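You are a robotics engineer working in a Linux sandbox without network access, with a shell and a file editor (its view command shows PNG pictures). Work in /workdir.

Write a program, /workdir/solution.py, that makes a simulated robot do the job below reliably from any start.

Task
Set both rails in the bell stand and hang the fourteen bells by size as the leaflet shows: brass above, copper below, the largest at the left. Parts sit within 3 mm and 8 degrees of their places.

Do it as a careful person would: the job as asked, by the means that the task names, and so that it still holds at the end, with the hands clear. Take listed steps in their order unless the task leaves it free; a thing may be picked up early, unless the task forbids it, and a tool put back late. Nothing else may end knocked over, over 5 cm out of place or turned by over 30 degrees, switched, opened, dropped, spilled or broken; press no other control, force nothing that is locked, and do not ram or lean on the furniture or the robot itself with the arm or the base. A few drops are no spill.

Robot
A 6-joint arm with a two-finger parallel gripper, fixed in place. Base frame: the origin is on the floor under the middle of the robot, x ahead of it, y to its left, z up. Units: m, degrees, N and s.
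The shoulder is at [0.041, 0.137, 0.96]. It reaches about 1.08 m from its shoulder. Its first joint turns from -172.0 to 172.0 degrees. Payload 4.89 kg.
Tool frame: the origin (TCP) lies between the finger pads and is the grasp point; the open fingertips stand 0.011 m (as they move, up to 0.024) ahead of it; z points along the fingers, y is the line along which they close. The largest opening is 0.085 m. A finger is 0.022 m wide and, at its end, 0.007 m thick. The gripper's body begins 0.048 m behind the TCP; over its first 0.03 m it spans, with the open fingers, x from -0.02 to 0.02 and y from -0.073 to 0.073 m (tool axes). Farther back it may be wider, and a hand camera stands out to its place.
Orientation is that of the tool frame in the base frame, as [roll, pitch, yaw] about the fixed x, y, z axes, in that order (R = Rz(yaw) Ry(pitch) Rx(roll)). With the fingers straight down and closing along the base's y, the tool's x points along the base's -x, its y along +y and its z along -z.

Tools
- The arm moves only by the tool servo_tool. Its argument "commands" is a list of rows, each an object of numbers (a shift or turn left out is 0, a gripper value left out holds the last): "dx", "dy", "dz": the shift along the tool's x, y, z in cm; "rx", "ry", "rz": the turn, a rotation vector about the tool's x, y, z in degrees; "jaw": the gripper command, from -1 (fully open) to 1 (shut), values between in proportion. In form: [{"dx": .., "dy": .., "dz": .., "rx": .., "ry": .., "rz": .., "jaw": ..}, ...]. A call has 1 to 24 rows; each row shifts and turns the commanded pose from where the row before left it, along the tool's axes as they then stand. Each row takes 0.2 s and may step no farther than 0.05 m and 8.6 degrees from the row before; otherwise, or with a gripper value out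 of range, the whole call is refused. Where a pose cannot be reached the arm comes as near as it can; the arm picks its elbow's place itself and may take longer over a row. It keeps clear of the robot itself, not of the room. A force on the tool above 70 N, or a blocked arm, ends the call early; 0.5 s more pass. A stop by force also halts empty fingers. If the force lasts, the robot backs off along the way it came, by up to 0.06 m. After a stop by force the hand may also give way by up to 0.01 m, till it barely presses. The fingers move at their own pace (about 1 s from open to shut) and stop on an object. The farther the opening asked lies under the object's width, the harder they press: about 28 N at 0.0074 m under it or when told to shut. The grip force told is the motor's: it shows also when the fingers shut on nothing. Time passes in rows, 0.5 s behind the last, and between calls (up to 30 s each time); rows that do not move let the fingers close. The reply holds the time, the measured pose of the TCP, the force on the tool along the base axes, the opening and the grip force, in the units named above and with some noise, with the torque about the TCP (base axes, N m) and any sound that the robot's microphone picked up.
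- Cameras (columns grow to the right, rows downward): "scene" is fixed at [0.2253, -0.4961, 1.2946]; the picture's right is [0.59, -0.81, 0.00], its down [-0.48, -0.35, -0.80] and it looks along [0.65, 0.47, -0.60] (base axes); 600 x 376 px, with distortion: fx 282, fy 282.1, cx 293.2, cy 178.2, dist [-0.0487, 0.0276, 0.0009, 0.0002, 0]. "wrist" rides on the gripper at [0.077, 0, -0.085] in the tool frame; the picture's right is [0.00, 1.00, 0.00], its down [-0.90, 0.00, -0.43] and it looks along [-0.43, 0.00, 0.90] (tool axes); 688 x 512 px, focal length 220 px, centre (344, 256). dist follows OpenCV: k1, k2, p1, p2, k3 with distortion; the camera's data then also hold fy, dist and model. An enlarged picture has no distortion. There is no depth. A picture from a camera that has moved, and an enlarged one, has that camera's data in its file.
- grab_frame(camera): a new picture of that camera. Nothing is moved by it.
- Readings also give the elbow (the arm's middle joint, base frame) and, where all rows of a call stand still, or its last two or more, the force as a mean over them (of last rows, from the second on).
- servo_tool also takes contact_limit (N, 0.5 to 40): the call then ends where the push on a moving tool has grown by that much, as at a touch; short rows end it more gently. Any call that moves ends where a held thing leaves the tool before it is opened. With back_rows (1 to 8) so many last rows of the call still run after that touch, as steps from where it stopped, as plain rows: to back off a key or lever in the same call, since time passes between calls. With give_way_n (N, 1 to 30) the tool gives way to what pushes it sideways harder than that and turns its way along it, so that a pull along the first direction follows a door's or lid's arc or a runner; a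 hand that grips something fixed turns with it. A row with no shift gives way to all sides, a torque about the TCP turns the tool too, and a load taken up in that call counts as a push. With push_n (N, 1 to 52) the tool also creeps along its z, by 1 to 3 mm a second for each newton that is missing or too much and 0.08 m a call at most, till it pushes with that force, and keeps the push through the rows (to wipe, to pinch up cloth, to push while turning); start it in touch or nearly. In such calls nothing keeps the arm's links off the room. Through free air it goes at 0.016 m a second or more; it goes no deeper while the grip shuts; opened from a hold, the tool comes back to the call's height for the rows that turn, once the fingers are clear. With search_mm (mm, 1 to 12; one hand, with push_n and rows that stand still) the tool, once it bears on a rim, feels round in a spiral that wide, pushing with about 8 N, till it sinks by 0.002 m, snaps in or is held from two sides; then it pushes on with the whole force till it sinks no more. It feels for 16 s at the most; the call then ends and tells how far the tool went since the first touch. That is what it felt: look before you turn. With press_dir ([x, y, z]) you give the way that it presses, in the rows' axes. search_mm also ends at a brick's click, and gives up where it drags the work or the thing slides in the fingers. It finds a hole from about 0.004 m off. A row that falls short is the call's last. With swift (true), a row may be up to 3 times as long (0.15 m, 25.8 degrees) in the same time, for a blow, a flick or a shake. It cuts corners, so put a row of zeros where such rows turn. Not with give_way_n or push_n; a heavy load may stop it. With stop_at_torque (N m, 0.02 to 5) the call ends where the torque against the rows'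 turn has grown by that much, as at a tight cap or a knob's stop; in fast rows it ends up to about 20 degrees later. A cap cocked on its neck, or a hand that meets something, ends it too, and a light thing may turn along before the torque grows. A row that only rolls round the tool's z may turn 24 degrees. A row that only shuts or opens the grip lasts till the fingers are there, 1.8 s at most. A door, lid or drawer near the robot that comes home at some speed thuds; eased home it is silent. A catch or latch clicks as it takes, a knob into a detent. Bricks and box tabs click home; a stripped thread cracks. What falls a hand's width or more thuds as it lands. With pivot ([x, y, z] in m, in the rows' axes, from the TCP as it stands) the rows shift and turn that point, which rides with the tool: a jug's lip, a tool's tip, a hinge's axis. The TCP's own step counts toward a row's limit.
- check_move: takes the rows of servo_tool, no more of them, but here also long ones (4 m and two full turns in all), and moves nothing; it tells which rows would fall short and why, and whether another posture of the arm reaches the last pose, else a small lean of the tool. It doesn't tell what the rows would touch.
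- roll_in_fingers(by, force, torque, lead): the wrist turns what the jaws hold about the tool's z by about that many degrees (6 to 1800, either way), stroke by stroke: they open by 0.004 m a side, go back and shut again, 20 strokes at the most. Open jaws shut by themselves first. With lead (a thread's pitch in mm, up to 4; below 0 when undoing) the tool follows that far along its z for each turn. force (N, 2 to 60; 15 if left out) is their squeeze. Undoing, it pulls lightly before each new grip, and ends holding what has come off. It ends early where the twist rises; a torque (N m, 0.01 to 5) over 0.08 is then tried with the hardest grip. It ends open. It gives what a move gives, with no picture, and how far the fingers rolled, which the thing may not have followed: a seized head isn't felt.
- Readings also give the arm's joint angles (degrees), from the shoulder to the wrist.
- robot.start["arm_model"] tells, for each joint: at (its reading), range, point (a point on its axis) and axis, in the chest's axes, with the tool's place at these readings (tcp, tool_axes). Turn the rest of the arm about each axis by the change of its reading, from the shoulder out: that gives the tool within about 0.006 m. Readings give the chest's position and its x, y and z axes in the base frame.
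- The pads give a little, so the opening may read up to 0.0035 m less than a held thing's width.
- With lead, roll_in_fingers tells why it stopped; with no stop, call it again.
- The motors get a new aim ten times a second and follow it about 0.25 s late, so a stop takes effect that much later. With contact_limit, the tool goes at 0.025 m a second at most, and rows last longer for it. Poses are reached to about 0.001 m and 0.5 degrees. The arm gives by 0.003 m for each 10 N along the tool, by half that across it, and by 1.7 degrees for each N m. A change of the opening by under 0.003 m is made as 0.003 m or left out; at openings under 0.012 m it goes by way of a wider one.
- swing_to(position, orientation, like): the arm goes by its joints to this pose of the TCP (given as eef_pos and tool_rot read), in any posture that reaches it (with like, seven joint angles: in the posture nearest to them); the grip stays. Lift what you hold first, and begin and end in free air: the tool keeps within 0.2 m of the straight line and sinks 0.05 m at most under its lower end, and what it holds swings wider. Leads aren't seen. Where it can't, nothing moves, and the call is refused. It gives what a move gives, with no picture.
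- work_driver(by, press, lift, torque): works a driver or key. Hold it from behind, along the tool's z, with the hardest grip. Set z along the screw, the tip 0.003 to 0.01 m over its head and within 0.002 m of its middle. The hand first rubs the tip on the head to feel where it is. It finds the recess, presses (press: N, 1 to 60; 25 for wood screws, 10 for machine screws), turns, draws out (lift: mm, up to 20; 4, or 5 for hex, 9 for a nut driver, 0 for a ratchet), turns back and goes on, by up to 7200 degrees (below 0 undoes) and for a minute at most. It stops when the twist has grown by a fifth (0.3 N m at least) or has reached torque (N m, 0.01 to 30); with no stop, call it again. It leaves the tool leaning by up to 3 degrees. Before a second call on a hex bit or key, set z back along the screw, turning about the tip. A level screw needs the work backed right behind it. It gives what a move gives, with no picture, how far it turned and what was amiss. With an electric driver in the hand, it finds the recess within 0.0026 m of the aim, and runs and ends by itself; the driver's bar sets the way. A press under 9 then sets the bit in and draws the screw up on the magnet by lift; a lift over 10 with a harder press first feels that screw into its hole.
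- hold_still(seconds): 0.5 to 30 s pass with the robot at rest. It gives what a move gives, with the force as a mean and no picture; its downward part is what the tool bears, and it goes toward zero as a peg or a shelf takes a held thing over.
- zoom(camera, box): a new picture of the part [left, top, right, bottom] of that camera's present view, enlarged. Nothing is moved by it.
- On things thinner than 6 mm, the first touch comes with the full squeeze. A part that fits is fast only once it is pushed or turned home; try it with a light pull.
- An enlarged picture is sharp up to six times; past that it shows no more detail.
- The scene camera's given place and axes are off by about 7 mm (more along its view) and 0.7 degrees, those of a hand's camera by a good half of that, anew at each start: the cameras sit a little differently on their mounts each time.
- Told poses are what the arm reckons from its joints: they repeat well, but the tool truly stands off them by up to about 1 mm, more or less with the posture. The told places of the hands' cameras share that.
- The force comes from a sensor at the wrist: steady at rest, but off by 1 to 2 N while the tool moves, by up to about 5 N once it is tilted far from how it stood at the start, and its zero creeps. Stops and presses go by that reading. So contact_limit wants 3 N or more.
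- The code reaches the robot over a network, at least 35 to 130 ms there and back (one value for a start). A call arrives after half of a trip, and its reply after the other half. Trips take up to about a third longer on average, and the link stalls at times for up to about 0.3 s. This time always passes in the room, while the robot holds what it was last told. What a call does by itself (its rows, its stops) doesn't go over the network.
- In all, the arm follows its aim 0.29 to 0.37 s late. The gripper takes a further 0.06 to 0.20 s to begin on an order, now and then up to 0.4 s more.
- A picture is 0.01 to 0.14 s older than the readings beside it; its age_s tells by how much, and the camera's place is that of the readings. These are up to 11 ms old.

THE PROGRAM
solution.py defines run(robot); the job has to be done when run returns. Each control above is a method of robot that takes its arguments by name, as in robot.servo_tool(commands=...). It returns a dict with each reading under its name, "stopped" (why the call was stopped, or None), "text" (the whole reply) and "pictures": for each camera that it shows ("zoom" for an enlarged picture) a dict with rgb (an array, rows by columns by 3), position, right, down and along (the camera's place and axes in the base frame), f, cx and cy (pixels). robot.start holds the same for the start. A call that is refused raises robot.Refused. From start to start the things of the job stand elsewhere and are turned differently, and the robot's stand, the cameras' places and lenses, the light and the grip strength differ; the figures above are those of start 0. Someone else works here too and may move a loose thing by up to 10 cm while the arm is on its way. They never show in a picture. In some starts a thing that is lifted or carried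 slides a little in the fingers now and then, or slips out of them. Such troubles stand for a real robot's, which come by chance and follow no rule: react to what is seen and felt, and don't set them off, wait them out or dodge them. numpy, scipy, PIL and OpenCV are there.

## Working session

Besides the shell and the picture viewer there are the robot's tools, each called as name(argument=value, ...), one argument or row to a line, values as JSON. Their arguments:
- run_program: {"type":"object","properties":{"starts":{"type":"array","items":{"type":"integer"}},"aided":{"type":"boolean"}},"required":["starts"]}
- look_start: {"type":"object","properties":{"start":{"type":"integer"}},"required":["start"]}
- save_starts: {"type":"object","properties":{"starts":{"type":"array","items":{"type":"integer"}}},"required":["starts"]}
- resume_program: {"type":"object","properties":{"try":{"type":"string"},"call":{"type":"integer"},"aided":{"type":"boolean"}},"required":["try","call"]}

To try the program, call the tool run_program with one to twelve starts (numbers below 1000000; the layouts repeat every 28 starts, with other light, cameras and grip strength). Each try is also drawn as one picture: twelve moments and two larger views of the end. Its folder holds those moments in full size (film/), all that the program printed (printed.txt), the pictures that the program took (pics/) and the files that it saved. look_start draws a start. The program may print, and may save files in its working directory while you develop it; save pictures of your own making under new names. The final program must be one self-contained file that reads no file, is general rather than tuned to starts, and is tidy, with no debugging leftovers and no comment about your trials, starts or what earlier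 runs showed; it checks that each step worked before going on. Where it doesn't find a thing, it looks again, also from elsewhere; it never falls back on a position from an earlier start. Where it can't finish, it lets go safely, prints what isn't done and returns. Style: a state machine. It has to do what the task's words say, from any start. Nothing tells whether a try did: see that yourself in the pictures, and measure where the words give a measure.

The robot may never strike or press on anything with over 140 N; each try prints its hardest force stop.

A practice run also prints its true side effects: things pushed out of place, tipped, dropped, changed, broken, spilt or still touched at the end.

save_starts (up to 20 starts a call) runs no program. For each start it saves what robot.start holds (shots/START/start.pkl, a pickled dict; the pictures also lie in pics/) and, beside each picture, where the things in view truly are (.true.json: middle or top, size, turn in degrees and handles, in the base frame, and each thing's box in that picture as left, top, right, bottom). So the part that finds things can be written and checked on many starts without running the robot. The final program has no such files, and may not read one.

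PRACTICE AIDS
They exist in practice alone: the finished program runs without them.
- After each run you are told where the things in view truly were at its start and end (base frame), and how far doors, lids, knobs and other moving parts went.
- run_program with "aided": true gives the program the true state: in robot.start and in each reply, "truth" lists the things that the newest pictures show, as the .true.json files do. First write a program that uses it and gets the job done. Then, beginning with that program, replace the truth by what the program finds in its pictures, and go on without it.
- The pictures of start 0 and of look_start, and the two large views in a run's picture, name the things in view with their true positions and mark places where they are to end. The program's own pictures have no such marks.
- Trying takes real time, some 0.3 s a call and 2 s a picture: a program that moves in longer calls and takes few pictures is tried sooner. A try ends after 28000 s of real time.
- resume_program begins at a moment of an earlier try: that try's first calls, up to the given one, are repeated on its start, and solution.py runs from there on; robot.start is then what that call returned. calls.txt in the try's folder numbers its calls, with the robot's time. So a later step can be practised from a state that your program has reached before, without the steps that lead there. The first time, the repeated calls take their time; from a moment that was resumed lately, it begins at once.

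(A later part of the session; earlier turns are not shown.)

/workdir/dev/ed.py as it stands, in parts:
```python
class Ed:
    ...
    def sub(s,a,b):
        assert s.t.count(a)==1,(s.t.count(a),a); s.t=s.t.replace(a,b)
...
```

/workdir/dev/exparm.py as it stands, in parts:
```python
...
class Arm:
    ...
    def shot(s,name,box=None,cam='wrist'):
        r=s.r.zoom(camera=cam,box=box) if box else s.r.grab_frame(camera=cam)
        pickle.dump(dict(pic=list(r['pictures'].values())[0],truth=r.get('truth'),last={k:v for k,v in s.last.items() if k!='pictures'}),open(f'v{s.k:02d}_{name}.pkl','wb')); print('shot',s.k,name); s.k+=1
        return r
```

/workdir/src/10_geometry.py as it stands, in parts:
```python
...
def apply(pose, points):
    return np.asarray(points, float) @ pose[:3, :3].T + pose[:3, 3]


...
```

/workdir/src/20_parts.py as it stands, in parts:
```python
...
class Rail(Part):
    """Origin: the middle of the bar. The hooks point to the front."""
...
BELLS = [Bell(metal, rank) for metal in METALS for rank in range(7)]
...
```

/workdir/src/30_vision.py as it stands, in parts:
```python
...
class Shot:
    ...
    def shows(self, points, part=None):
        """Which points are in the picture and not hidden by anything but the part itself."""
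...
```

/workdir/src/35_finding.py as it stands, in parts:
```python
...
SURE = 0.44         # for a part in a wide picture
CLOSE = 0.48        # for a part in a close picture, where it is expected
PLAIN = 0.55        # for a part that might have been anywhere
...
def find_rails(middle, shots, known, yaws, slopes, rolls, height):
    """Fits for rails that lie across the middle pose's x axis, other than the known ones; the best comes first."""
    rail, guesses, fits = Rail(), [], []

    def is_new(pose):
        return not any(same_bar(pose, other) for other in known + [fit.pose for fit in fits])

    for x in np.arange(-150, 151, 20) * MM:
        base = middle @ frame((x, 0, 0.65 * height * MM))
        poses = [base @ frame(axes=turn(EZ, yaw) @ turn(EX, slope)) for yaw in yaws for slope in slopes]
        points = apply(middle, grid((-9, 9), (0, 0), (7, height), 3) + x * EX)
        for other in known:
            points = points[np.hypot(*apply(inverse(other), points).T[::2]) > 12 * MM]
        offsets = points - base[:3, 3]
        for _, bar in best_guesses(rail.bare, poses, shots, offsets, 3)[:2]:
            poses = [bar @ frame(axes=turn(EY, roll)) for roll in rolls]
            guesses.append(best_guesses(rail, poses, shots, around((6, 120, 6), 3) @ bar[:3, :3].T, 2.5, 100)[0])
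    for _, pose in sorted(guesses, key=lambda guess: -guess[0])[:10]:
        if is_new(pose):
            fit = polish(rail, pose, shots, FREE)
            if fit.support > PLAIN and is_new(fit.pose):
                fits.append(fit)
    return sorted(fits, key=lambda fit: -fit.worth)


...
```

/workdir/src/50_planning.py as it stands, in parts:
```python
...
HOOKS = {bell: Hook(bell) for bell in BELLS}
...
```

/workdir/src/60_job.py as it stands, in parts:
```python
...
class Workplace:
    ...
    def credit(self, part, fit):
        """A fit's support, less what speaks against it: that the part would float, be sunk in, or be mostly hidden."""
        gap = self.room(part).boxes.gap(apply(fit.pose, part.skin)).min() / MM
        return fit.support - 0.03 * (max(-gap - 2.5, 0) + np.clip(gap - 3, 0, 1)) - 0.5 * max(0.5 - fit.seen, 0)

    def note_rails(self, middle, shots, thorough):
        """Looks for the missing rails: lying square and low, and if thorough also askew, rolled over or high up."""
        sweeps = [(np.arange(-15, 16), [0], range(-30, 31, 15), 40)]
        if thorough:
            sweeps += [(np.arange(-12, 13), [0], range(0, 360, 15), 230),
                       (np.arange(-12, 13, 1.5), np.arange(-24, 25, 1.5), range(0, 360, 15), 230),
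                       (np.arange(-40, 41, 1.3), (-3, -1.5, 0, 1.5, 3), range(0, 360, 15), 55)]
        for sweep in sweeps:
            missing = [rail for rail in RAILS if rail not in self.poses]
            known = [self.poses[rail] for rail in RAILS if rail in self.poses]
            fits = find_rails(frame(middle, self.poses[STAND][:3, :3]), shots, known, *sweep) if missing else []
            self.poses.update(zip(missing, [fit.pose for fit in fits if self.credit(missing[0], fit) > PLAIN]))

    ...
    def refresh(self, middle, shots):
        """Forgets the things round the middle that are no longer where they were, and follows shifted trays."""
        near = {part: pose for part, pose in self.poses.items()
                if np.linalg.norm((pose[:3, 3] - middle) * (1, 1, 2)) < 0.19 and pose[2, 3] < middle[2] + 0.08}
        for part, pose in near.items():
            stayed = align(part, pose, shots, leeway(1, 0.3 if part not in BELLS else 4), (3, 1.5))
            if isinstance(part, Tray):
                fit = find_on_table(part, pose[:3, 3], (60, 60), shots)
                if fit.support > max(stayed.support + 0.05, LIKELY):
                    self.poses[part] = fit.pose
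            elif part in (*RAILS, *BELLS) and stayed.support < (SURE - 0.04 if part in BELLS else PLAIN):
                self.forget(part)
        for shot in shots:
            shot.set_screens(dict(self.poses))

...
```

```bash
cd /workdir; cat src/20_parts.py; cat dev/t38.py dev/t40.py
```

```text
# ------------------------------------------------------------------ the hand

FULL_OPENING = 85 * MM
FINGERS_DOWN = np.diag([-1.0, 1.0, -1.0])


def tool_axes(heading, lean=0.0, cant=0.0):
    """Fingers down, then leaned forward and canted to the left; the camera looks toward heading."""
    return turn(EZ, heading) @ turn(EX, cant) @ turn(EY, -lean) @ FINGERS_DOWN


def fingertip(opening):
    """How far the fingertips stand ahead of the TCP; they swing on links."""
    return np.sqrt((57.15 * MM) ** 2 - (opening / 2 - 4.9 * MM) ** 2) - 32.9 * MM


def hand_boxes(opening):
    """Fingers, links, body, and last the camera, in the tool frame."""
    half, tip = opening / 2 / MM, fingertip(opening) / MM
    boxes = []
    for side in (1, -1):
        boxes += [box((-11, 11), (side * half, side * (half + 7.5)), (tip - 38, tip - 2)),
                  box((-9, 9), (side * half, side * (half + 7.5)), (tip - 10, tip)),
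                  box((-8, 8), (side * (half + 2), side * (half + 14)), (tip - 45, tip - 8)),
                  box((-19, 19), (side * (half + 1), side * (half + 17)), (tip - 64, tip - 40)),
                  box((-13, 13), (side * (half + 2), side * (half + 34)), (tip - 64, tip - 42)),
                  box((-19, 19), (side * 7, side * (half + 18)), (-75, tip - 60)),
                  box((-14, 14), (side * 7, side * (45 + 0.6 * half)), (-60, tip - 58))]
    boxes += [box((-20, 20), (-64 - 0.22 * half, 64 + 0.22 * half), (-100, -50)),
              box((-39, 39), (-43, 43), (-200, -86)),
              box((-56, -30), (-20, 20), (-127, -87)),
              box((30, 100), (-16, 16), (-126, -78))]
    return np.array(boxes)


class Pads:
    """The borders of both finger pads that the wrist camera sees against the room."""

    def __init__(self, opening):
        half, tip = opening / 2 / MM, fingertip(opening) / MM
        lines = np.array([[(-11, half, tip - 24), (-11, half, tip - 4)],
                          [(-7.5, half, tip), (7.5, half, tip)],
                          [(10.2, half + 1, tip - 1.6), (10.2, half + 6.5, tip - 1.6)]]) * MM
        self.edges = along_lines(np.r_[lines, lines * (1, -1, 1)], 0.5 * MM)
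        self.solids = hand_boxes(opening)[:-1]

    def outline(self, eye):
        return self.edges


@dataclass
class Grasp:
    """A tool pose in a part's frame, the part's width there, and the opening to come with."""

    pose: np.ndarray
    width: float
    opening: float
    cost: float
    final: bool = False     # whether the part can go to its place in this grasp


def grasp_at(point, axes, depth, width, slack, cost, final=False):
    """A grasp whose fingertips reach so many mm past the point."""
    pose = frame(point, axes) @ frame((depth * MM - fingertip(width)) * EZ)
    return Grasp(pose, width, min(width + slack * MM, FULL_OPENING), cost, final)


# ------------------------------------------------------------------ the parts

class Part:
    """A thing made of boxes. In its own frame x points to the back and y to the left."""

    def __init__(self, name, solids, edges):
        self.name, self.solids, self.edges = name, np.array(solids), edges
        self.shape = Boxes((np.eye(4), self.solids))
        self.skin = np.r_[along_lines([line for solid in solids for line in box_edges(solid)], 6 * MM)[0],
                          box_corners(self.solids)]

    def unhidden(self, eye, points, directions):
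        seen = ~self.shape.hide(eye, points, -0.2 * MM)
        return points[seen], directions[seen]

    def outline(self, eye):
        """The edge points that can be seen from the eye, with the edges' directions."""
        return self.unhidden(eye, *self.edges)


class Tray(Part):
    """Origin: on the table under the middle."""

    FELT = 6.0

    def __init__(self, name, x, y, rim, height, battens=()):
        solids = [box((-x, x), (-y, y), (0, self.FELT)), *battens]
        for side in (1, -1):
            solids += [box((side * x, side * (x - rim)), (-y, y), (0, height)),
                       box((-x, x), (side * y, side * (y - rim)), (0, height))]
        borders = [box((-x + inset, x - inset), (-y + inset, y - inset), (0, height)) for inset in (0, rim)]
        tops = [line for solid in (*borders, *battens) for line in box_edges(solid, axes=[0, 1])
                if line[0][2] == solid[1, 2]]
        super().__init__(name, solids, along_lines(tops, 8 * MM))
        self.spots = around(((x - 35) // 25 * 25, (y - 35) // 25 * 25, 0), 25) + self.FELT * MM * EZ


class Leaflet(Part):
    """Origin: the middle of the sheet's lower edge. It leans back."""

    def __init__(self):
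        half, back, top, steps = 212, 148, 267, 8
        corners = np.array([(0, half, 1), (back, half, top), (back, -half, top), (0, -half, 1)]) * MM
        solids = [box((back * i / steps - 2, back), (-half, half), (top * i / steps, top * (i + 1) / steps))
                  for i in range(steps)]
        super().__init__("the leaflet", solids, along_lines(np.stack([corners, np.roll(corners, 1, 0)], 1), 8 * MM))


class Stand(Part):
    """Origin: on the table under the middle of the board."""

    BOARD = box((-71, 71), (-219.1, 219.1), (2, 20))
    POSTS = {"brass": (50.4, 211.2), "copper": (-14.6, 111.2)}     # x and top, mm
    SLOT_DEPTH = 26.2

    def __init__(self):
        solids, shafts, crowns = [self.BOARD], [], []
        for (x, top), side in itertools.product(self.POSTS.values(), (1, -1)):
            floor = top - self.SLOT_DEPTH
            inner, end, lip, outer = (side * y for y in (191.3, 205.4, 208.5, 212.4))
            solids.append(box((x - 14.8, x + 14.8), (inner, outer), (20, floor)))
            shafts += box_edges(solids[-1], axes=[2])
            solids.append(box((x - 15.4, x + 15.4), (end, outer), (floor, top - 4.5)))
            solids.append(box((x - 15.4, x + 15.4), (lip, outer), (floor, top)))
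            crowns += [[(x - 15.4, y, top), (x + 15.4, y, top)] for y in (lip, outer)]
            for way in (1, -1):
                wall, rim, face = (x + way * d for d in (8.3, 11.3, 15.4))
                solids.append(box((wall, face), (inner, end), (floor, top - 4.5)))
                solids.append(box((rim, face), (inner, end), (floor, top)))
                crowns += [[(at, inner, top), (at, end, top)] for at in (rim, face)]
                crowns += [[(face, y, floor), (face, y, top)] for y in (inner, outer)]
                crowns += [[(rim, inner, top), (face, inner, top)],
                           [(face, lip, top), (face, outer, top)],
                           [(wall, inner, floor), (wall, inner, top - 4.5)]]
        super().__init__("the stand", solids, joined(
            along_lines(box_edges(self.BOARD), 8 * MM), along_lines(shafts, 6 * MM),
            along_lines(np.array(crowns) * MM, 2 * MM)))

    def seat(self, metal):
        """Where the rail for this metal's bells belongs."""
        x, top = self.POSTS[metal]
        return frame(np.array([x, 0, top - self.SLOT_DEPTH]) * MM + Rail.BAR[1, 2] * EZ)


class Rail(Part):
    """Origin: the middle of the bar. The hooks point to the front."""

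    BAR = box((-7.9, 7.9), (-204.9, 204.9), (-10.9, 10.9))
    HOOK = np.array([(-8, 0, -1.9), (-26.6, 0, -5.0), (-41.4, 0, 3.4)]) * MM       # root, bend, tip
    HOOK_RADIUS = 1.3 * MM
    PITCH = 56 * MM
    HOOKS = HOOK + np.arange(3, -4, -1)[:, None, None] * PITCH * EY                # from the left
    middle = np.zeros(3)

    def __init__(self):
        super().__init__("a rail", [self.BAR], joined(along_lines(box_edges(self.BAR, axes=[1]), 12 * MM),
                                                      along_lines(box_edges(self.BAR, axes=[0, 2]), 3 * MM)))
        self.bare = Part("a bar", [self.BAR], along_lines(box_edges(self.BAR * (1, 0.8, 1), axes=[1]), 12 * MM))
        self.look_alikes = ([frame(shift * way) for shift in np.diag([3 * MM, self.PITCH, 3 * MM]) for way in (1, -1)]
                            + [frame(axes=turn(EY, roll)) for roll in (10, -10, 90, -90, 180)])
        self.wires = along_lines([hook[i:i + 2] for hook in self.HOOKS for i in (0, 1)], 3 * MM)
        self.skin = np.concatenate([self.skin, self.HOOKS[:, 2] - self.HOOK_RADIUS * EX] +
                                   [self.wires[0] + self.HOOK_RADIUS * way for way in (EY, -EY, EZ, -EZ)])

    @cached_property
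    def grasps(self):
        """Across the bar between two hooks, or across two hooks, which lets the hand lean toward the stand."""
        grasps = []
        for y, flip in itertools.product(np.array([0.5, -0.5, 1.5, -1.5]) * self.PITCH, (0, 180)):
            lopsided = 3 * (abs(y) > self.PITCH)
            for roll, lean, (depth, slack) in itertools.product((0, 90, 180, 270), (0, 20, -20),
                                                                ((7, 16), (2, 16), (2, 8), (-2, 8))):
                width = 2 * self.BAR[1, 2 if roll % 180 else 0]
                cost = lopsided + abs(lean) / 20 + ((7 - depth) / 5) ** 2 + (16 - slack) / 8
                grasps.append(grasp_at(y * EY, turn(EY, roll) @ tool_axes(90 + flip, lean), depth, width, slack, cost,
                                       final=roll == 0))
            for lean, depth in itertools.product(range(-180, 180, 10), (13, 9, 5)):
                cost = lopsided + 3 + abs(lean - 20) / 40 + (13 - depth) / 2
                grasps.append(grasp_at((-27 * MM, y, -2 * MM), tool_axes(flip, lean), depth,
                                       self.PITCH + 2 * self.HOOK_RADIUS, 14, cost, final=depth > 5 and abs(lean) < 60))
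        return grasps

    def outline(self, eye):
        _, bends, tips = self.HOOKS.transpose(1, 0, 2)
        across = unit(np.cross(tips - bends, tips - eye))
        caps = tips + self.HOOK_RADIUS * unit(np.cross(tips - eye, across))
        return self.unhidden(eye, *joined(self.edges, wire_outline(eye, *self.wires, self.HOOK_RADIUS),
                                          (caps, across)))


class Bell:
    """Origin: the middle of the ring. x goes through the ring, the body hangs along -z."""

    RING, WIRE, BEAD = 8.9 * MM, 1.7 * MM, 0.45 * MM

    def __init__(self, metal, rank):
        self.metal, self.rank = metal, rank
        self.name = f"{metal} bell {rank + 1}"
        self.size = ((48 if metal == "brass" else 46) - 4 * rank) * MM
        self.height = 0.95 * self.size
        self.drop = self.height + 10.5 * MM     # from the ring's middle to the mouth
        self.middle = (0.45 * self.height - self.drop) * EZ
        if metal == "brass":
            section = circle(36)
            profile = [(1.01, 0.0), (0.97, 0.06), (0.5, 0.82), (0.43, 0.93), (0.12, 1.0)]
            self.beads = np.r_[self.level(circle(30), 0.924, 0.137), self.level(circle(15), 0.5, 0.827)]
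        else:
            section = np.array([(1, 1), (-1, 1), (-1, -1), (1, -1)]) * (0.7, 1)
            profile = [(1.015, 0.0), (0.62, 0.91), (0.56, 1.0)]
        levels = np.array([self.level(section, wide, high) for wide, high in profile])
        self.body = levels.reshape(-1, 3)
        core = np.r_[0.275 * self.size * section.max(0), 0.42 * self.height]
        self.solids = np.array([[self.middle - core, self.middle + core]])
        angles = np.radians(np.arange(-60, 241, 12))
        self.ring = self.RING * np.c_[0 * angles, np.cos(angles), np.sin(angles)]
        self.ring_directions = np.c_[0 * angles, -np.sin(angles), np.cos(angles)]
        loops = [low + (high - low) * share for low, high in zip(levels, levels[1:])
                 for share in np.linspace(0, 1, int((high - low)[0, 2] / (6 * MM)) + 1, endpoint=False)]
        lines = np.concatenate([np.stack([loop, np.roll(loop, 1, axis=0)], 1) for loop in (*loops, levels[-1])])
        self.skin = np.r_[along_lines(lines, 5 * MM)[0], self.ring * (1 + self.WIRE / self.RING)]
        self.shoulders = along_lines(lines[lines[:, 0, 2] > -25 * MM], 2 * MM)[0]
        self.look_alikes = [frame(self.middle + shift * way * EZ, turn(axis, angle * way)) @ frame(-self.middle)
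                            for shift, axis, angle in ((3 * MM, EZ, 0), (0, EZ, 15), (0, EZ, 45), (0, EX, 7), (0, EY, 7))
                            for way in (1, -1)]

    def level(self, section, wide, high):
        """Points round the body, at these shares of its width and height."""
        return np.insert(section * wide * self.size / 2, 2, high * self.height - self.drop, axis=1)

    def likenesses(self, steps):
        """The other bells that differ from this one by so many steps at most, in size or metal."""
        return [other for other in BELLS if 0 < abs(other.rank - self.rank) + (other.metal != self.metal) <= steps]

    @cached_property
    def grasps(self):
        return self.ring_grasps() + self.body_grasps()

    def ring_grasps(self):
        """By the ring's rims, which leaves its hole free for the hook, or flat on the ring."""
        grasps, across = [], 2 * (self.RING + self.WIRE)
        for flip, lean in itertools.product((0, 180), range(-110, 111, 11)):
            above = 5 * MM * min((lean / 70) ** 2, 1) * EZ
            for cant, (depth, slack) in itertools.product((0, 15, -15, 30, -30), ((10, 13), (7, 13), (5, 9), (3, 7))):
                cost = abs(lean - 22) / 30 + abs(cant) / 15 + ((10 - depth) / 3.5) ** 2
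                grasps.append(grasp_at(above, tool_axes(flip, lean, cant), depth, across, slack, cost, final=True))
            for depth in (7, 3):
                grasps.append(grasp_at(above, tool_axes(flip + 90, lean), depth, 2 * self.WIRE, 13,
                                       2 + abs(lean) / 60 + (7 - depth) / 3))
        fingers = Boxes((np.eye(4), hand_boxes(across - 2.5 * MM)))
        return [grasp for grasp in grasps
                if not grasp.final or fingers.gap(apply(inverse(grasp.pose), self.shoulders)).min() > 0.3 * MM]

    def body_grasps(self):
        """Across the lip, or round the flanks, down which a cone is apt to slide."""
        grasps, lip, cone = [], (1 * MM - self.drop) * EZ, self.metal == "brass"
        for heading, lean in itertools.product(range(0, 360, 15), range(-180, 180, 15)):
            axes = tool_axes(heading, lean)
            width = np.ptp(self.body @ axes[:, 1])
            cost = abs(lean) / 90 + (0 if cone else abs(wrapped(heading, 90)) / 4)
            for aside, (depth, slack) in itertools.product((0, 5, -5), ((8, 10), (5, 8), (2, 5))):
                grasps.append(grasp_at(lip + aside * MM * axes[:, 0], axes, depth, width, slack,
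                                       2 + cost + abs(aside) / 10 + ((8 - depth) / 3) ** 2))
            for depth in (9, 3):
                grasps.append(grasp_at(self.middle, axes, depth, width, 8, (12 if cone else 4) + cost + (9 - depth) / 3))
        return grasps

    def body_outline(self, eye):
        sight = unit(self.middle - eye)
        side = unit(np.cross(sight, (0.3, 0.5, 0.1)))
        rays = self.body - eye
        flat = np.c_[rays @ side, rays @ np.cross(sight, side)] / (rays @ sight)[:, None]
        rim = self.body[cv2.convexHull(np.float32(flat * 1000), returnPoints=False)[:, 0]]
        return along_lines(np.stack([rim, np.roll(rim, -1, axis=0)], axis=1), self.drop / 24)

    def ring_outline(self, eye):
        points, directions = wire_outline(eye, self.ring, self.ring_directions, self.WIRE)
        cores = self.ring - eye
        missed_by = (cores ** 2).sum(1) - (unit(points - eye) @ cores.T) ** 2
        seen = missed_by.min(1) > (0.9 * self.WIRE) ** 2
        return points[seen], directions[seen]

    def bead_outline(self, eye):
        """Two thin beads show on a brass bell from nearby; the lower one looks like the lip of a smaller bell."""
        outward = unit(self.beads * (1, 1, 0)) + 0.32 * EZ
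        beads = self.beads[(outward * unit(eye - self.beads)).sum(1) > 0.25]
        return wire_outline(eye, beads, unit(np.cross(EZ, beads)), self.BEAD)

    def outline(self, eye):
        beads = [self.bead_outline(eye)] if self.metal == "brass" and np.linalg.norm(eye) < 0.265 else []
        return joined(self.body_outline(eye), self.ring_outline(eye), *beads)


METALS = ("brass", "copper")
STAND, LEAFLET = Stand(), Leaflet()
RAILS = [Rail(), Rail()]
BELLS = [Bell(metal, rank) for metal in METALS for rank in range(7)]
BELL_TRAYS = [Tray("a bell tray", 142.5, 97.5, 5, 13.6) for _ in METALS]
RAIL_TRAY = Tray("the rail tray", 65, 215, 5, 10, [box((-44, 60), (y - 8, y + 8), (6, 18)) for y in (140, -140)])
# offline: the first round of every recorded rail search, against the truth
exec(open('/workdir/dev/lib.py').read())
import re
cv2.setNumThreads(1)
from multiprocessing import Pool
class A: pass
def one(j):
    d,c=j; st=int(d.split('start')[1])%28; m=[x for x in run_meta(d) if x['call']>c and x['tag']=='SEARCH'][:3]; shots=[shot_of(x,0.38) for x in m]
    a=A(); a.linkage=Linkage(pickle.load(open(f'/workdir/shots/{st}/start.pkl','rb'))); w=Workplace(a); w.poses=poses_of(m[0]); part=ALL[m[0]['part']]
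    T=[t for t in m[-1]['truth'] if t['name']=='hook rail']; old=w.poses[RAIL_TRAY]
    s=shots[1]; mid=s.eye+0.38*unit(s.camera[:3,:3]@np.r_[(s.size/2-s.centre)/s.f,1]); mid[2]=0.74
    w.look=lambda *a,**k:shots; t=time.process_time(); w.search_round(mid,part,mid); out=[]
    for r in RAILS:
        if r in w.poses and T:
            P=w.poses[r]; cc=apply(P,[-.0175,0,0]); tt=min(T,key=lambda t:np.linalg.norm(t['centre']-cc)); out.append(np.linalg.norm(tt['centre']-cc)*1000)
        else: out.append(99)
    mv=apart(old,w.poses[RAIL_TRAY])
    return max(out)>4,'%s:%d err %s tray %.0fmm %.0fdeg %.0fs'%(d.split('/')[-1],c,np.round(out),mv[0]*1000,mv[1],time.process_time()-t),[(t['centre'],t['tilt']) for t in T],mv[1]>1 or mv[0]>.003
J=[]
for a in sys.argv[1:]:
    if ':' in a: J.append(('/workdir/runs/'+a.split(':')[0],int(a.split(':')[1]))); continue
    for d in sorted(glob.glob(f'/workdir/runs/{a}*')):
        m=run_meta(d); seen=set()
        for c in map(int,re.findall(r'SEARCH a rail call (\d+)',open(d+'/log.txt').read())):
            x=[x for x in m if x['call']>c][1]; key=str([(np.round(t['centre'],2).tolist(),t['tilt']//5) for t in x['truth'] if t['name']=='hook rail'])
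            if key not in seen: seen.add(key); J.append((d,c))
print(len(J),flush=True); n=0
for bad,s,T,mv in Pool(2).imap(one,J):
    n+=mv
    if bad or len(J)<8: print(s,T if bad else '',flush=True)
print('done; tray moved',n)
exec(open('/workdir/dev/lib.py').read())
cv2.setNumThreads(1)
from multiprocessing import Pool
class A: pass
H=Rail(); H.edges=(np.zeros((0,3)),np.zeros((0,3)))
def one(a):
    d,c=a.split(':'); c=int(c); st=int(d.split('start')[1])%28; m=[x for x in run_meta(d) if x['call']>c and x['tag']=='SEARCH'][:3]; shots=[shot_of(x,0.38) for x in m]
    o=A(); o.linkage=Linkage(pickle.load(open(f'/workdir/shots/{st}/start.pkl','rb'))); w=Workplace(o); w.poses={p:P for p,P in poses_of(m[0]).items() if p not in RAILS or P[2,3]>0.82}
    for s in shots: s.set_screens(w.poses)
    T=[t for t in m[-1]['truth'] if t['name']=='hook rail']; F=[]
    global polish
    old=polish
    def polish(*a): f=old(*a); F.append(f); return f
    for sw in ((np.arange(-15,16),[0],range(-30,31,15),40),(np.arange(-12,13),[0],range(0,360,15),230)):
        find_rails(frame(w.on_table(-0.1,0),w.poses[STAND][:3,:3]),shots,[P for p,P in w.poses.items() if p in RAILS],*sw)
    polish=old; out=set()
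    for f in F:
        if f.support>0.42:
            e=min(np.linalg.norm(t['centre']-apply(f.pose,[-.0175,0,0])) for t in T); h=align(H,f.pose,shots,leeway(0.3,0.1),(1.5,))
            out.add((bool(e<0.006),round(float(w.credit(H,f)),2),round(float(h.support),2),h.count//20*20,round(e*100)))
    return out
R=[x for r in Pool(2).map(one,sys.argv[1:],1) for x in r]
print('true',sorted((x[1:4] for x in R if x[0]),key=lambda x:x[1])[:12]); print('false',sorted((x[1:] for x in R if not x[0] and x[1]>0.42),key=lambda x:-x[1])[:12])
print('false by credit',sorted((x[1:] for x in R if not x[0]),key=lambda x:-x[0])[:8])
```

```bash
cd /workdir; export OMP_NUM_THREADS=1; PYTHONPATH=dev python - <<'E'
from ed import Ed
with Ed('src/35_finding.py') as e:
    e.sub('''            if fit.support > PLAIN and is_new(fit.pose):
''','''            tips_in_view = np.mean([shot.shows(apply(fit.pose, Rail.HOOKS[:, 2])) for shot in shots])
            if fit.support > CLOSE and tips_in_view > 0.3 and is_new(fit.pose):
''')
with Ed('src/60_job.py') as e:
    e.sub("if self.credit(missing[0], fit) > PLAIN]))","if self.credit(missing[0], fit) > CLOSE]))")
    e.sub("(SURE - 0.04 if part in BELLS else PLAIN)","(SURE - 0.04 if part in BELLS else CLOSE)")
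E
cat dev/build.sh; head -30 dev/lib.py; dev/build.sh; timeout 570 python dev/t38.py 016_start10:127 016_start10:148 016_start10:207 016_start2:111
```

```text
#!/bin/sh
# dev/build.sh [final | extra dev files]
cd /workdir
if [ "$1" = final ]; then cat src/[0-9]*.py > solution.py; else cat src/[0-9]*.py dev/rec.py "$@" > solution.py; fi
python -m py_compile solution.py && wc -l solution.py; rm -rf __pycache__
import sys,glob,pickle,os,time; sys.path.insert(0,'/workdir/dev')
for _f in sorted(glob.glob('/workdir/src/[0-9]*.py')): exec(compile(open(_f).read(),_f,'exec'))
from vw import load
from mont import mont
from truth import truth
np.set_printoptions(suppress=True,linewidth=180,precision=4)
NOM=frame([0.0768,0,-0.0847],np.array([[0,1,0],[-0.9025,0,-0.4307],[-0.4307,0,0.9025]]).T)
def told(p): return frame(p['position'],Rotation.from_matrix(np.array([p[k] for k in('right','down','along')]).T).as_matrix())
def mk(d,he,dist=0.33):
    p=d['pic']; T=d.get('err',np.eye(4))@told(p); l=d['last']
    return Shot(p,T@nudged(np.eye(4),he),T@inverse(NOM),l['gripper_width'],dist)
def draw(shot,items,scale=1,rot=True):
    im=np.ascontiguousarray(shot.rgb[:,:,::-1])
    if scale!=1: im=cv2.resize(im,None,fx=scale,fy=scale,interpolation=cv2.INTER_CUBIC)
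    for k,(o,pose) in enumerate(items):
        P=shot.outline(o,pose)[0]
        for u in (shot.project(P)[0]+.5)*scale-.5: cv2.circle(im,tuple(np.int32(np.round(u*16))),14,(0,255,0),-1,cv2.LINE_AA,4)
    return cv2.rotate(im,cv2.ROTATE_180) if rot else im
def true_bells(th):
    out=[]
    for t in th:
        if t['name'].endswith('bell'):
            m=t['name'].split()[0]; r=int(round(((48 if m=='brass' else 47)-t['size'][0]*1000)/4)); b=BELLS[r+7*(m!='brass')]
            out.append((b,frame([*t['centre'][:2],t['foot_top_z'][0]+b.drop],turn(EZ,t['yaw']+90))))
    return out
def run_meta(run):
    d=run if os.path.isdir(run) else glob.glob(f'/workdir/runs/{run}')[0]
    m=_load_all(d+'/meta.pkl'); fs=[f for f in sorted(glob.glob(d+'/pics/*.png'),key=lambda f:int(os.path.basename(f).split('_')[0])) if not os.path.basename(f).startswith('000')]
    for x,f in zip(m,fs): x['file']=f
    return m
1966 solution.py
4
016_start10:127 err [ 2. 99.] tray 0mm 0deg 49s [([0.743, -0.026, 0.766], 90), ([0.653, -0.017, 0.784], 90)]
016_start10:148 err [31.  2.] tray 0mm 0deg 40s [([0.752, -0.027, 0.768], 118), ([0.653, -0.017, 0.784], 90)]
016_start10:207 err [99.  3.] tray 0mm 0deg 47s [([0.605, -0.018, 0.783], 66), ([0.654, -0.017, 0.784], 90)]
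016_start2:111 err [99.  4.] tray 0mm 0deg 47s [([0.71, -0.095, 0.768], 118), ([0.824, -0.102, 0.936], 0)]
done; tray moved 0
```

```bash
cd /workdir; cat src/10_geometry.py src/40_arm.py
```

```text
import heapq
import itertools
from collections import Counter
from contextlib import suppress
from dataclasses import dataclass, replace
from enum import Enum, auto
from functools import cached_property, lru_cache

import cv2
import numpy as np
from scipy import ndimage
from scipy.optimize import linear_sum_assignment
from scipy.spatial.transform import Rotation

MM = 0.001
EX, EY, EZ = np.eye(3)


# ------------------------------------------------------------------ geometry

def unit(v):
    return v / (np.linalg.norm(v, axis=-1, keepdims=True) + 1e-12)


def turn(axis, degrees):
    return cv2.Rodrigues(np.radians(degrees) * np.asarray(axis, float))[0]


def frame(position=(0, 0, 0), axes=None):
    pose = np.eye(4)
    pose[:3, 3] = position
    if axes is not None:
        pose[:3, :3] = axes
    return pose


def inverse(pose):
    return frame(-pose[:3, :3].T @ pose[:3, 3], pose[:3, :3].T)


def apply(pose, points):
    return np.asarray(points, float) @ pose[:3, :3].T + pose[:3, 3]


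def shifted(pose, by):
    """The pose moved along the base axes."""
    return frame(by) @ pose


def nudged(pose, step):
    """The pose moved by step[:3] and turned about its origin by step[3:] (base axes)."""
    return frame(pose[:3, 3] + step[:3], cv2.Rodrigues(step[3:])[0] @ pose[:3, :3])


def swung(hinges, angles):
    """The motion that comes of turning a chain of hinges, each a point and an axis, by the angles (radians)."""
    motion = np.eye(4)
    for (point, axis), angle in zip(hinges, angles):
        motion = motion @ frame(point, turn(axis, np.degrees(angle))) @ frame(-point)
    return motion


def difference(pose, other):
    """The step that nudges other into pose."""
    spin = Rotation.from_matrix(pose[:3, :3] @ other[:3, :3].T).as_rotvec()
    return np.r_[pose[:3, 3] - other[:3, 3], spin]


def apart(pose, other):
    """Distance and angle (degrees) between two poses."""
    cosine = ((pose[:3, :3] * other[:3, :3]).sum() - 1) / 2
    return np.linalg.norm(pose[:3, 3] - other[:3, 3]), np.degrees(np.arccos(np.clip(cosine, -1, 1)))


def within(pose, other, mm, degrees):
    distance, angle = apart(pose, other)
    return distance <= mm * MM and angle <= degrees


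def bearing(v):
    return np.degrees(np.arctan2(v[1], v[0]))


def angle_between(a, b):
    return np.degrees(np.arccos(np.clip(unit(a) @ unit(b), -1, 1)))


def wrapped(degrees, period=360.0):
    return (degrees + period / 2) % period - period / 2


def leeway(shift_mm, turn_degrees):
    """How far a pose may be off: three shifts and three turns."""
    return np.r_[np.broadcast_to(shift_mm, 3) * MM, np.radians(np.broadcast_to(turn_degrees, 3))]


def grid(x, y, z, step):
    """Points at even steps between three pairs of limits, all given in mm."""
    ticks = [np.arange(low, high + 1e-6, by) for (low, high), by in zip((x, y, z), np.broadcast_to(step, 3))]
    return np.stack(np.meshgrid(*ticks, indexing="ij"), axis=-1).reshape(-1, 3) * MM


def around(half, step):
    """A grid that reaches so far to either side of the origin."""
    return grid(*[(-h, h) for h in np.broadcast_to(half, 3)], step)


def circle(count):
    angles = np.linspace(0, 2 * np.pi, count, endpoint=False)
    return np.c_[np.cos(angles), np.sin(angles)]


def box(x, y, z):
    """Lower and upper corner of a box that is given by three spans in mm."""
    return np.sort(np.array([x, y, z], float), axis=1).T * MM


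def box_corners(boxes):
    sides = np.array(list(itertools.product((0, 1), repeat=3)))
    return boxes[:, sides, range(3)].reshape(-1, 3)


def box_edges(corners, axes=(0, 1, 2)):
    lines = []
    for axis in axes:
        for sides in itertools.product((0, 1), repeat=2):
            lines.append([corners[np.insert(sides, axis, end), range(3)] for end in (0, 1)])
    return lines


class Boxes:
    """Boxes in space, from pairs of a pose and the boxes that are square to it."""

    def __init__(self, *groups):
        self.axes = np.array([pose[:3, :3] for pose, boxes in groups for _ in boxes], np.float32).T
        self.half = np.float32(np.concatenate([boxes[:, 1] - boxes[:, 0] for _, boxes in groups]).T[:, None] / 2)
        self.middle = np.float32(np.concatenate(
            [boxes.mean(1) + pose[:3, 3] @ pose[:3, :3] for pose, boxes in groups]).T[:, None])

    def local(self, points):
        """Coordinates by axis, point and box."""
        return np.float32(points) @ self.axes - self.middle

    def gap(self, points):
        """Distance of each point to the nearest box, below zero inside one."""
        out = abs(self.local(points)) - self.half
        return (np.sqrt((np.maximum(out, 0) ** 2).sum(0)) + np.minimum(out.max(0), 0)).min(1)

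    def hide(self, eye, points, grow):
        """Which points the boxes, grown by so much, hide from the eye."""
        start = self.local(eye[None])
        rays = self.local(points) - start
        rays[rays == 0] = 1e-9
        middle, spread = -start / rays, (self.half + grow) / abs(rays)
        enter, leave = (middle - spread).max(0), (middle + spread).min(0)
        return ((enter < leave) & (enter < 1) & (leave > 0)).any(1)


def along_lines(lines, spacing):
    """Evenly spread points on straight lines, and the lines' directions there."""
    lines = np.asarray(lines, float)
    spans = lines[:, 1] - lines[:, 0]
    lengths = np.linalg.norm(spans, axis=1) + 1e-12
    ends = np.cumsum(lengths)
    marks = np.arange(spacing / 2, ends[-1] - 1e-9, spacing)
    which = np.searchsorted(ends, marks)
    short = (ends[which] - marks) / lengths[which]
    return lines[which, 1] - spans[which] * short[:, None], unit(spans[which])


def joined(*outlines):
    return tuple(np.concatenate(part) for part in zip(*outlines))


def wire_outline(eye, core, directions, radius):
    """Both visible borders of a round wire."""
    across = radius * unit(np.cross(directions, core - eye))
    return np.r_[core + across, core - across], np.r_[directions, directions]


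# ------------------------------------------------------------------ the arm

def between(start, end, stride, swing=8.0):
    """Poses on the straight way from start to end, the last one being end."""
    distance, angle = apart(end, start)
    count = int(np.ceil(max(distance / stride, angle / swing, 1)))
    step = difference(end, start)
    return [nudged(start, step * (i + 1) / count) for i in range(count)]


class Linkage:
    """Closed-form kinematics of the arm with its elbow up."""

    def __init__(self, start):
        model = start["arm_model"]
        chest = np.array(start["chest position"])
        points, axes = chest + np.array(model["point"]), np.array(model["axis"])
        self.base = points[0]
        self.offset = (points[5] - points[0]) @ axes[1]
        self.upper, self.fore = (np.linalg.norm(np.cross(points[b] - points[a], axes[1]))
                                 for a, b in ((1, 3), (3, 4)))
        self.wrist = (points[5] - points[6]) @ axes[5]
        self.hand = (chest + model["tcp"] - points[5]) @ axes[6]
        self.roll_limit = model["range"][6][1] - 8
        self.spans = [np.linalg.norm(self.upper * EX + turn(EZ, fold) @ (self.fore * EX))
                      for fold in (model["range"][3][1] - 10, 18)]
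        self.offsets = np.zeros(4)      # by how much the hinges truly stand off their readings

    def cross_axis(self, tool):
        """The direction of the shoulder's, elbow's and first wrist joint's axes."""
        out = tool[:3, 3] - self.hand * tool[:3, 2] - self.base
        pan = bearing(out) - np.degrees(np.arcsin(min(self.offset / np.hypot(*out[:2]), 1)))
        return turn(EZ, pan) @ EY

    def roll(self, tool):
        """The last joint's turn from its middle, counter-clockwise from above."""
        cross = self.cross_axis(tool)
        return np.degrees(np.arctan2(-cross @ tool[:3, 0], cross @ tool[:3, 1]))

    def joints(self, tool):
        """The joints' places from the flange to the shoulder."""
        cross, along = self.cross_axis(tool), tool[:3, 2]
        third = tool[:3, 3] - self.hand * along
        second = third + self.wrist * unit(np.cross(cross, along))
        first = second - self.offset * cross
        span = np.linalg.norm(first - self.base)
        rise = np.arccos(np.clip((span ** 2 + self.upper ** 2 - self.fore ** 2) / (2 * span * self.upper), -1, 1))
        elbow = self.base + self.upper * turn(cross, -np.degrees(rise)) @ unit(first - self.base)
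        return np.array([third + 0.1 * along, third, second, first, elbow, self.base])

    def allows(self, tool, joints):
        """Whether the arm takes this posture well within its limits."""
        return (self.spans[0] < np.linalg.norm(joints[3] - self.base) < self.spans[1]
                and abs(self.cross_axis(tool) @ tool[:3, 2]) < 0.92 and abs(self.roll(tool)) < self.roll_limit)

    def hinges(self, tool):
        """Place and axis of the shoulder, the elbow and two wrist joints."""
        (_, third, second, first, elbow, base), cross = self.joints(tool), self.cross_axis(tool)
        return [(base, cross), (elbow, cross), (first, cross), (third, unit(third - second))]

    def error(self, tool):
        """The motion from where the arm reckons its tool to be to where it is."""
        return swung(self.hinges(tool), self.offsets)


class Arm:
    """Motion, grip and pictures in terms of poses of the base frame."""

    def __init__(self, robot):
        self.robot, self.reading = robot, robot.start
        self.linkage = Linkage(robot.start)
        self.lens = robot.start["pictures"]["wrist"]
        self.mount_error = np.eye(4)
        self.pairs = []
        self.learn_mount(self.told_camera(self.lens))

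    @property
    def told_tool(self):
        axes = Rotation.from_euler("xyz", self.reading["tool_rot"], degrees=True).as_matrix()
        return frame(self.reading["eef_pos"], axes)

    @staticmethod
    def told_camera(picture):
        axes = np.array([picture[name] for name in ("right", "down", "along")]).T
        return frame(picture["position"], Rotation.from_matrix(axes).as_matrix())

    def learn_mount(self, camera):
        """Splits the way from the told tool to the told camera into the mount and a bias of the readings."""
        self.pairs.append((self.told_tool, camera))
        tools, cameras = np.array(self.pairs).swapaxes(0, 1)
        rows = [np.c_[tool[:3, :3], np.eye(3)] for tool in tools] + [0.3 * np.eye(6)[3:]]
        ways = np.r_[(cameras - tools)[:, :3, 3].ravel(), 0, 0, 0]
        shift, self.bias = np.linalg.lstsq(np.concatenate(rows), ways, rcond=None)[0].reshape(2, 3)
        turns = Rotation.from_matrix(tools[:, :3, :3].swapaxes(1, 2) @ cameras[:, :3, :3])
        self.mount = frame(shift, turns.mean().as_matrix())

    @property
    def reckoned(self):
        return shifted(self.told_tool, self.bias)

    @property
    def pose(self):
        return self.linkage.error(self.reckoned) @ self.reckoned

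    @property
    def opening(self):
        return float(np.clip(self.reading["gripper_width"], 0, FULL_OPENING + 1 * MM))

    @property
    def holding(self):
        return self.opening > 1.2 * MM and self.reading["grip_force"] > 8

    def move(self, *poses, stride=35 * MM, opening=None, touch=None, rest=1):
        """Goes through the poses, resting so many rows at each. False if it was stopped.

        With touch it goes only until it feels so many newtons.
        """
        rows, last = [], self.reckoned
        for goal in poses:
            for pose in between(last, inverse(self.linkage.error(goal)) @ goal, stride):
                step = difference(inverse(last) @ pose, np.eye(4))
                values = np.r_[100 * step[:3], np.degrees(step[3:])].tolist()
                rows.append(dict(zip(("dx", "dy", "dz", "rx", "ry", "rz"), values)))
                last = pose
            rows += [{"dx": 0.0} for _ in range(rest)]
        if opening is not None:
            rows[0]["jaw"] = self.jaw(opening)
        limit = {"contact_limit": touch} if touch else {}
        for first in range(0, len(rows), 24):
            self.reading = self.robot.servo_tool(commands=rows[first:first + 24], **limit)
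            if self.reading["stopped"]:
                return False
        return True

    @staticmethod
    def jaw(opening):
        return float(np.clip(1 - 2 * opening / FULL_OPENING, -1, 1))

    def grip(self, opening):
        self.reading = self.robot.servo_tool(commands=[{"jaw": self.jaw(opening)}, {"dx": 0.0}, {"dx": 0.0}])

    def viewpoint(self, target, distance, heading, lean, below=12.0):
        """The tool pose that has the target so many degrees off the camera's axis, away from the fingers."""
        axes = tool_axes(heading, lean)
        sight = axes @ self.mount[:3, :3] @ turn(EX, below) @ EZ
        return frame(target - distance * sight - axes @ self.mount[:3, 3], axes)

    def shoot(self, target, radius):
        """A wrist picture, enlarged on a ball of that radius round the target."""
        local = apply(inverse(self.pose @ self.mount @ self.mount_error), target)
        size = np.array(self.lens["rgb"].shape[1::-1])
        depth = max(local[2], 0.03)
        scale = self.lens["f"] / depth
        half = size / 2 * np.clip(2 * scale * radius / size[1], 1 / 5, 1)
        middle = np.clip([self.lens["cx"], self.lens["cy"]] + scale * local[:2], half, size - half)
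        if 2 * half[0] > 0.9 * size[0]:
            picture = self.robot.grab_frame(camera="wrist")["pictures"]["wrist"]
        else:
            window = [int(round(v)) for v in np.r_[middle - half, middle + half]]
            picture = self.robot.zoom(camera="wrist", box=window)["pictures"]["zoom"]
        told = self.told_camera(picture)
        self.learn_mount(told)
        camera = self.linkage.error(told @ inverse(self.mount)) @ told
        return Shot(picture, camera @ self.mount_error, camera @ inverse(self.mount), self.opening, depth)
```

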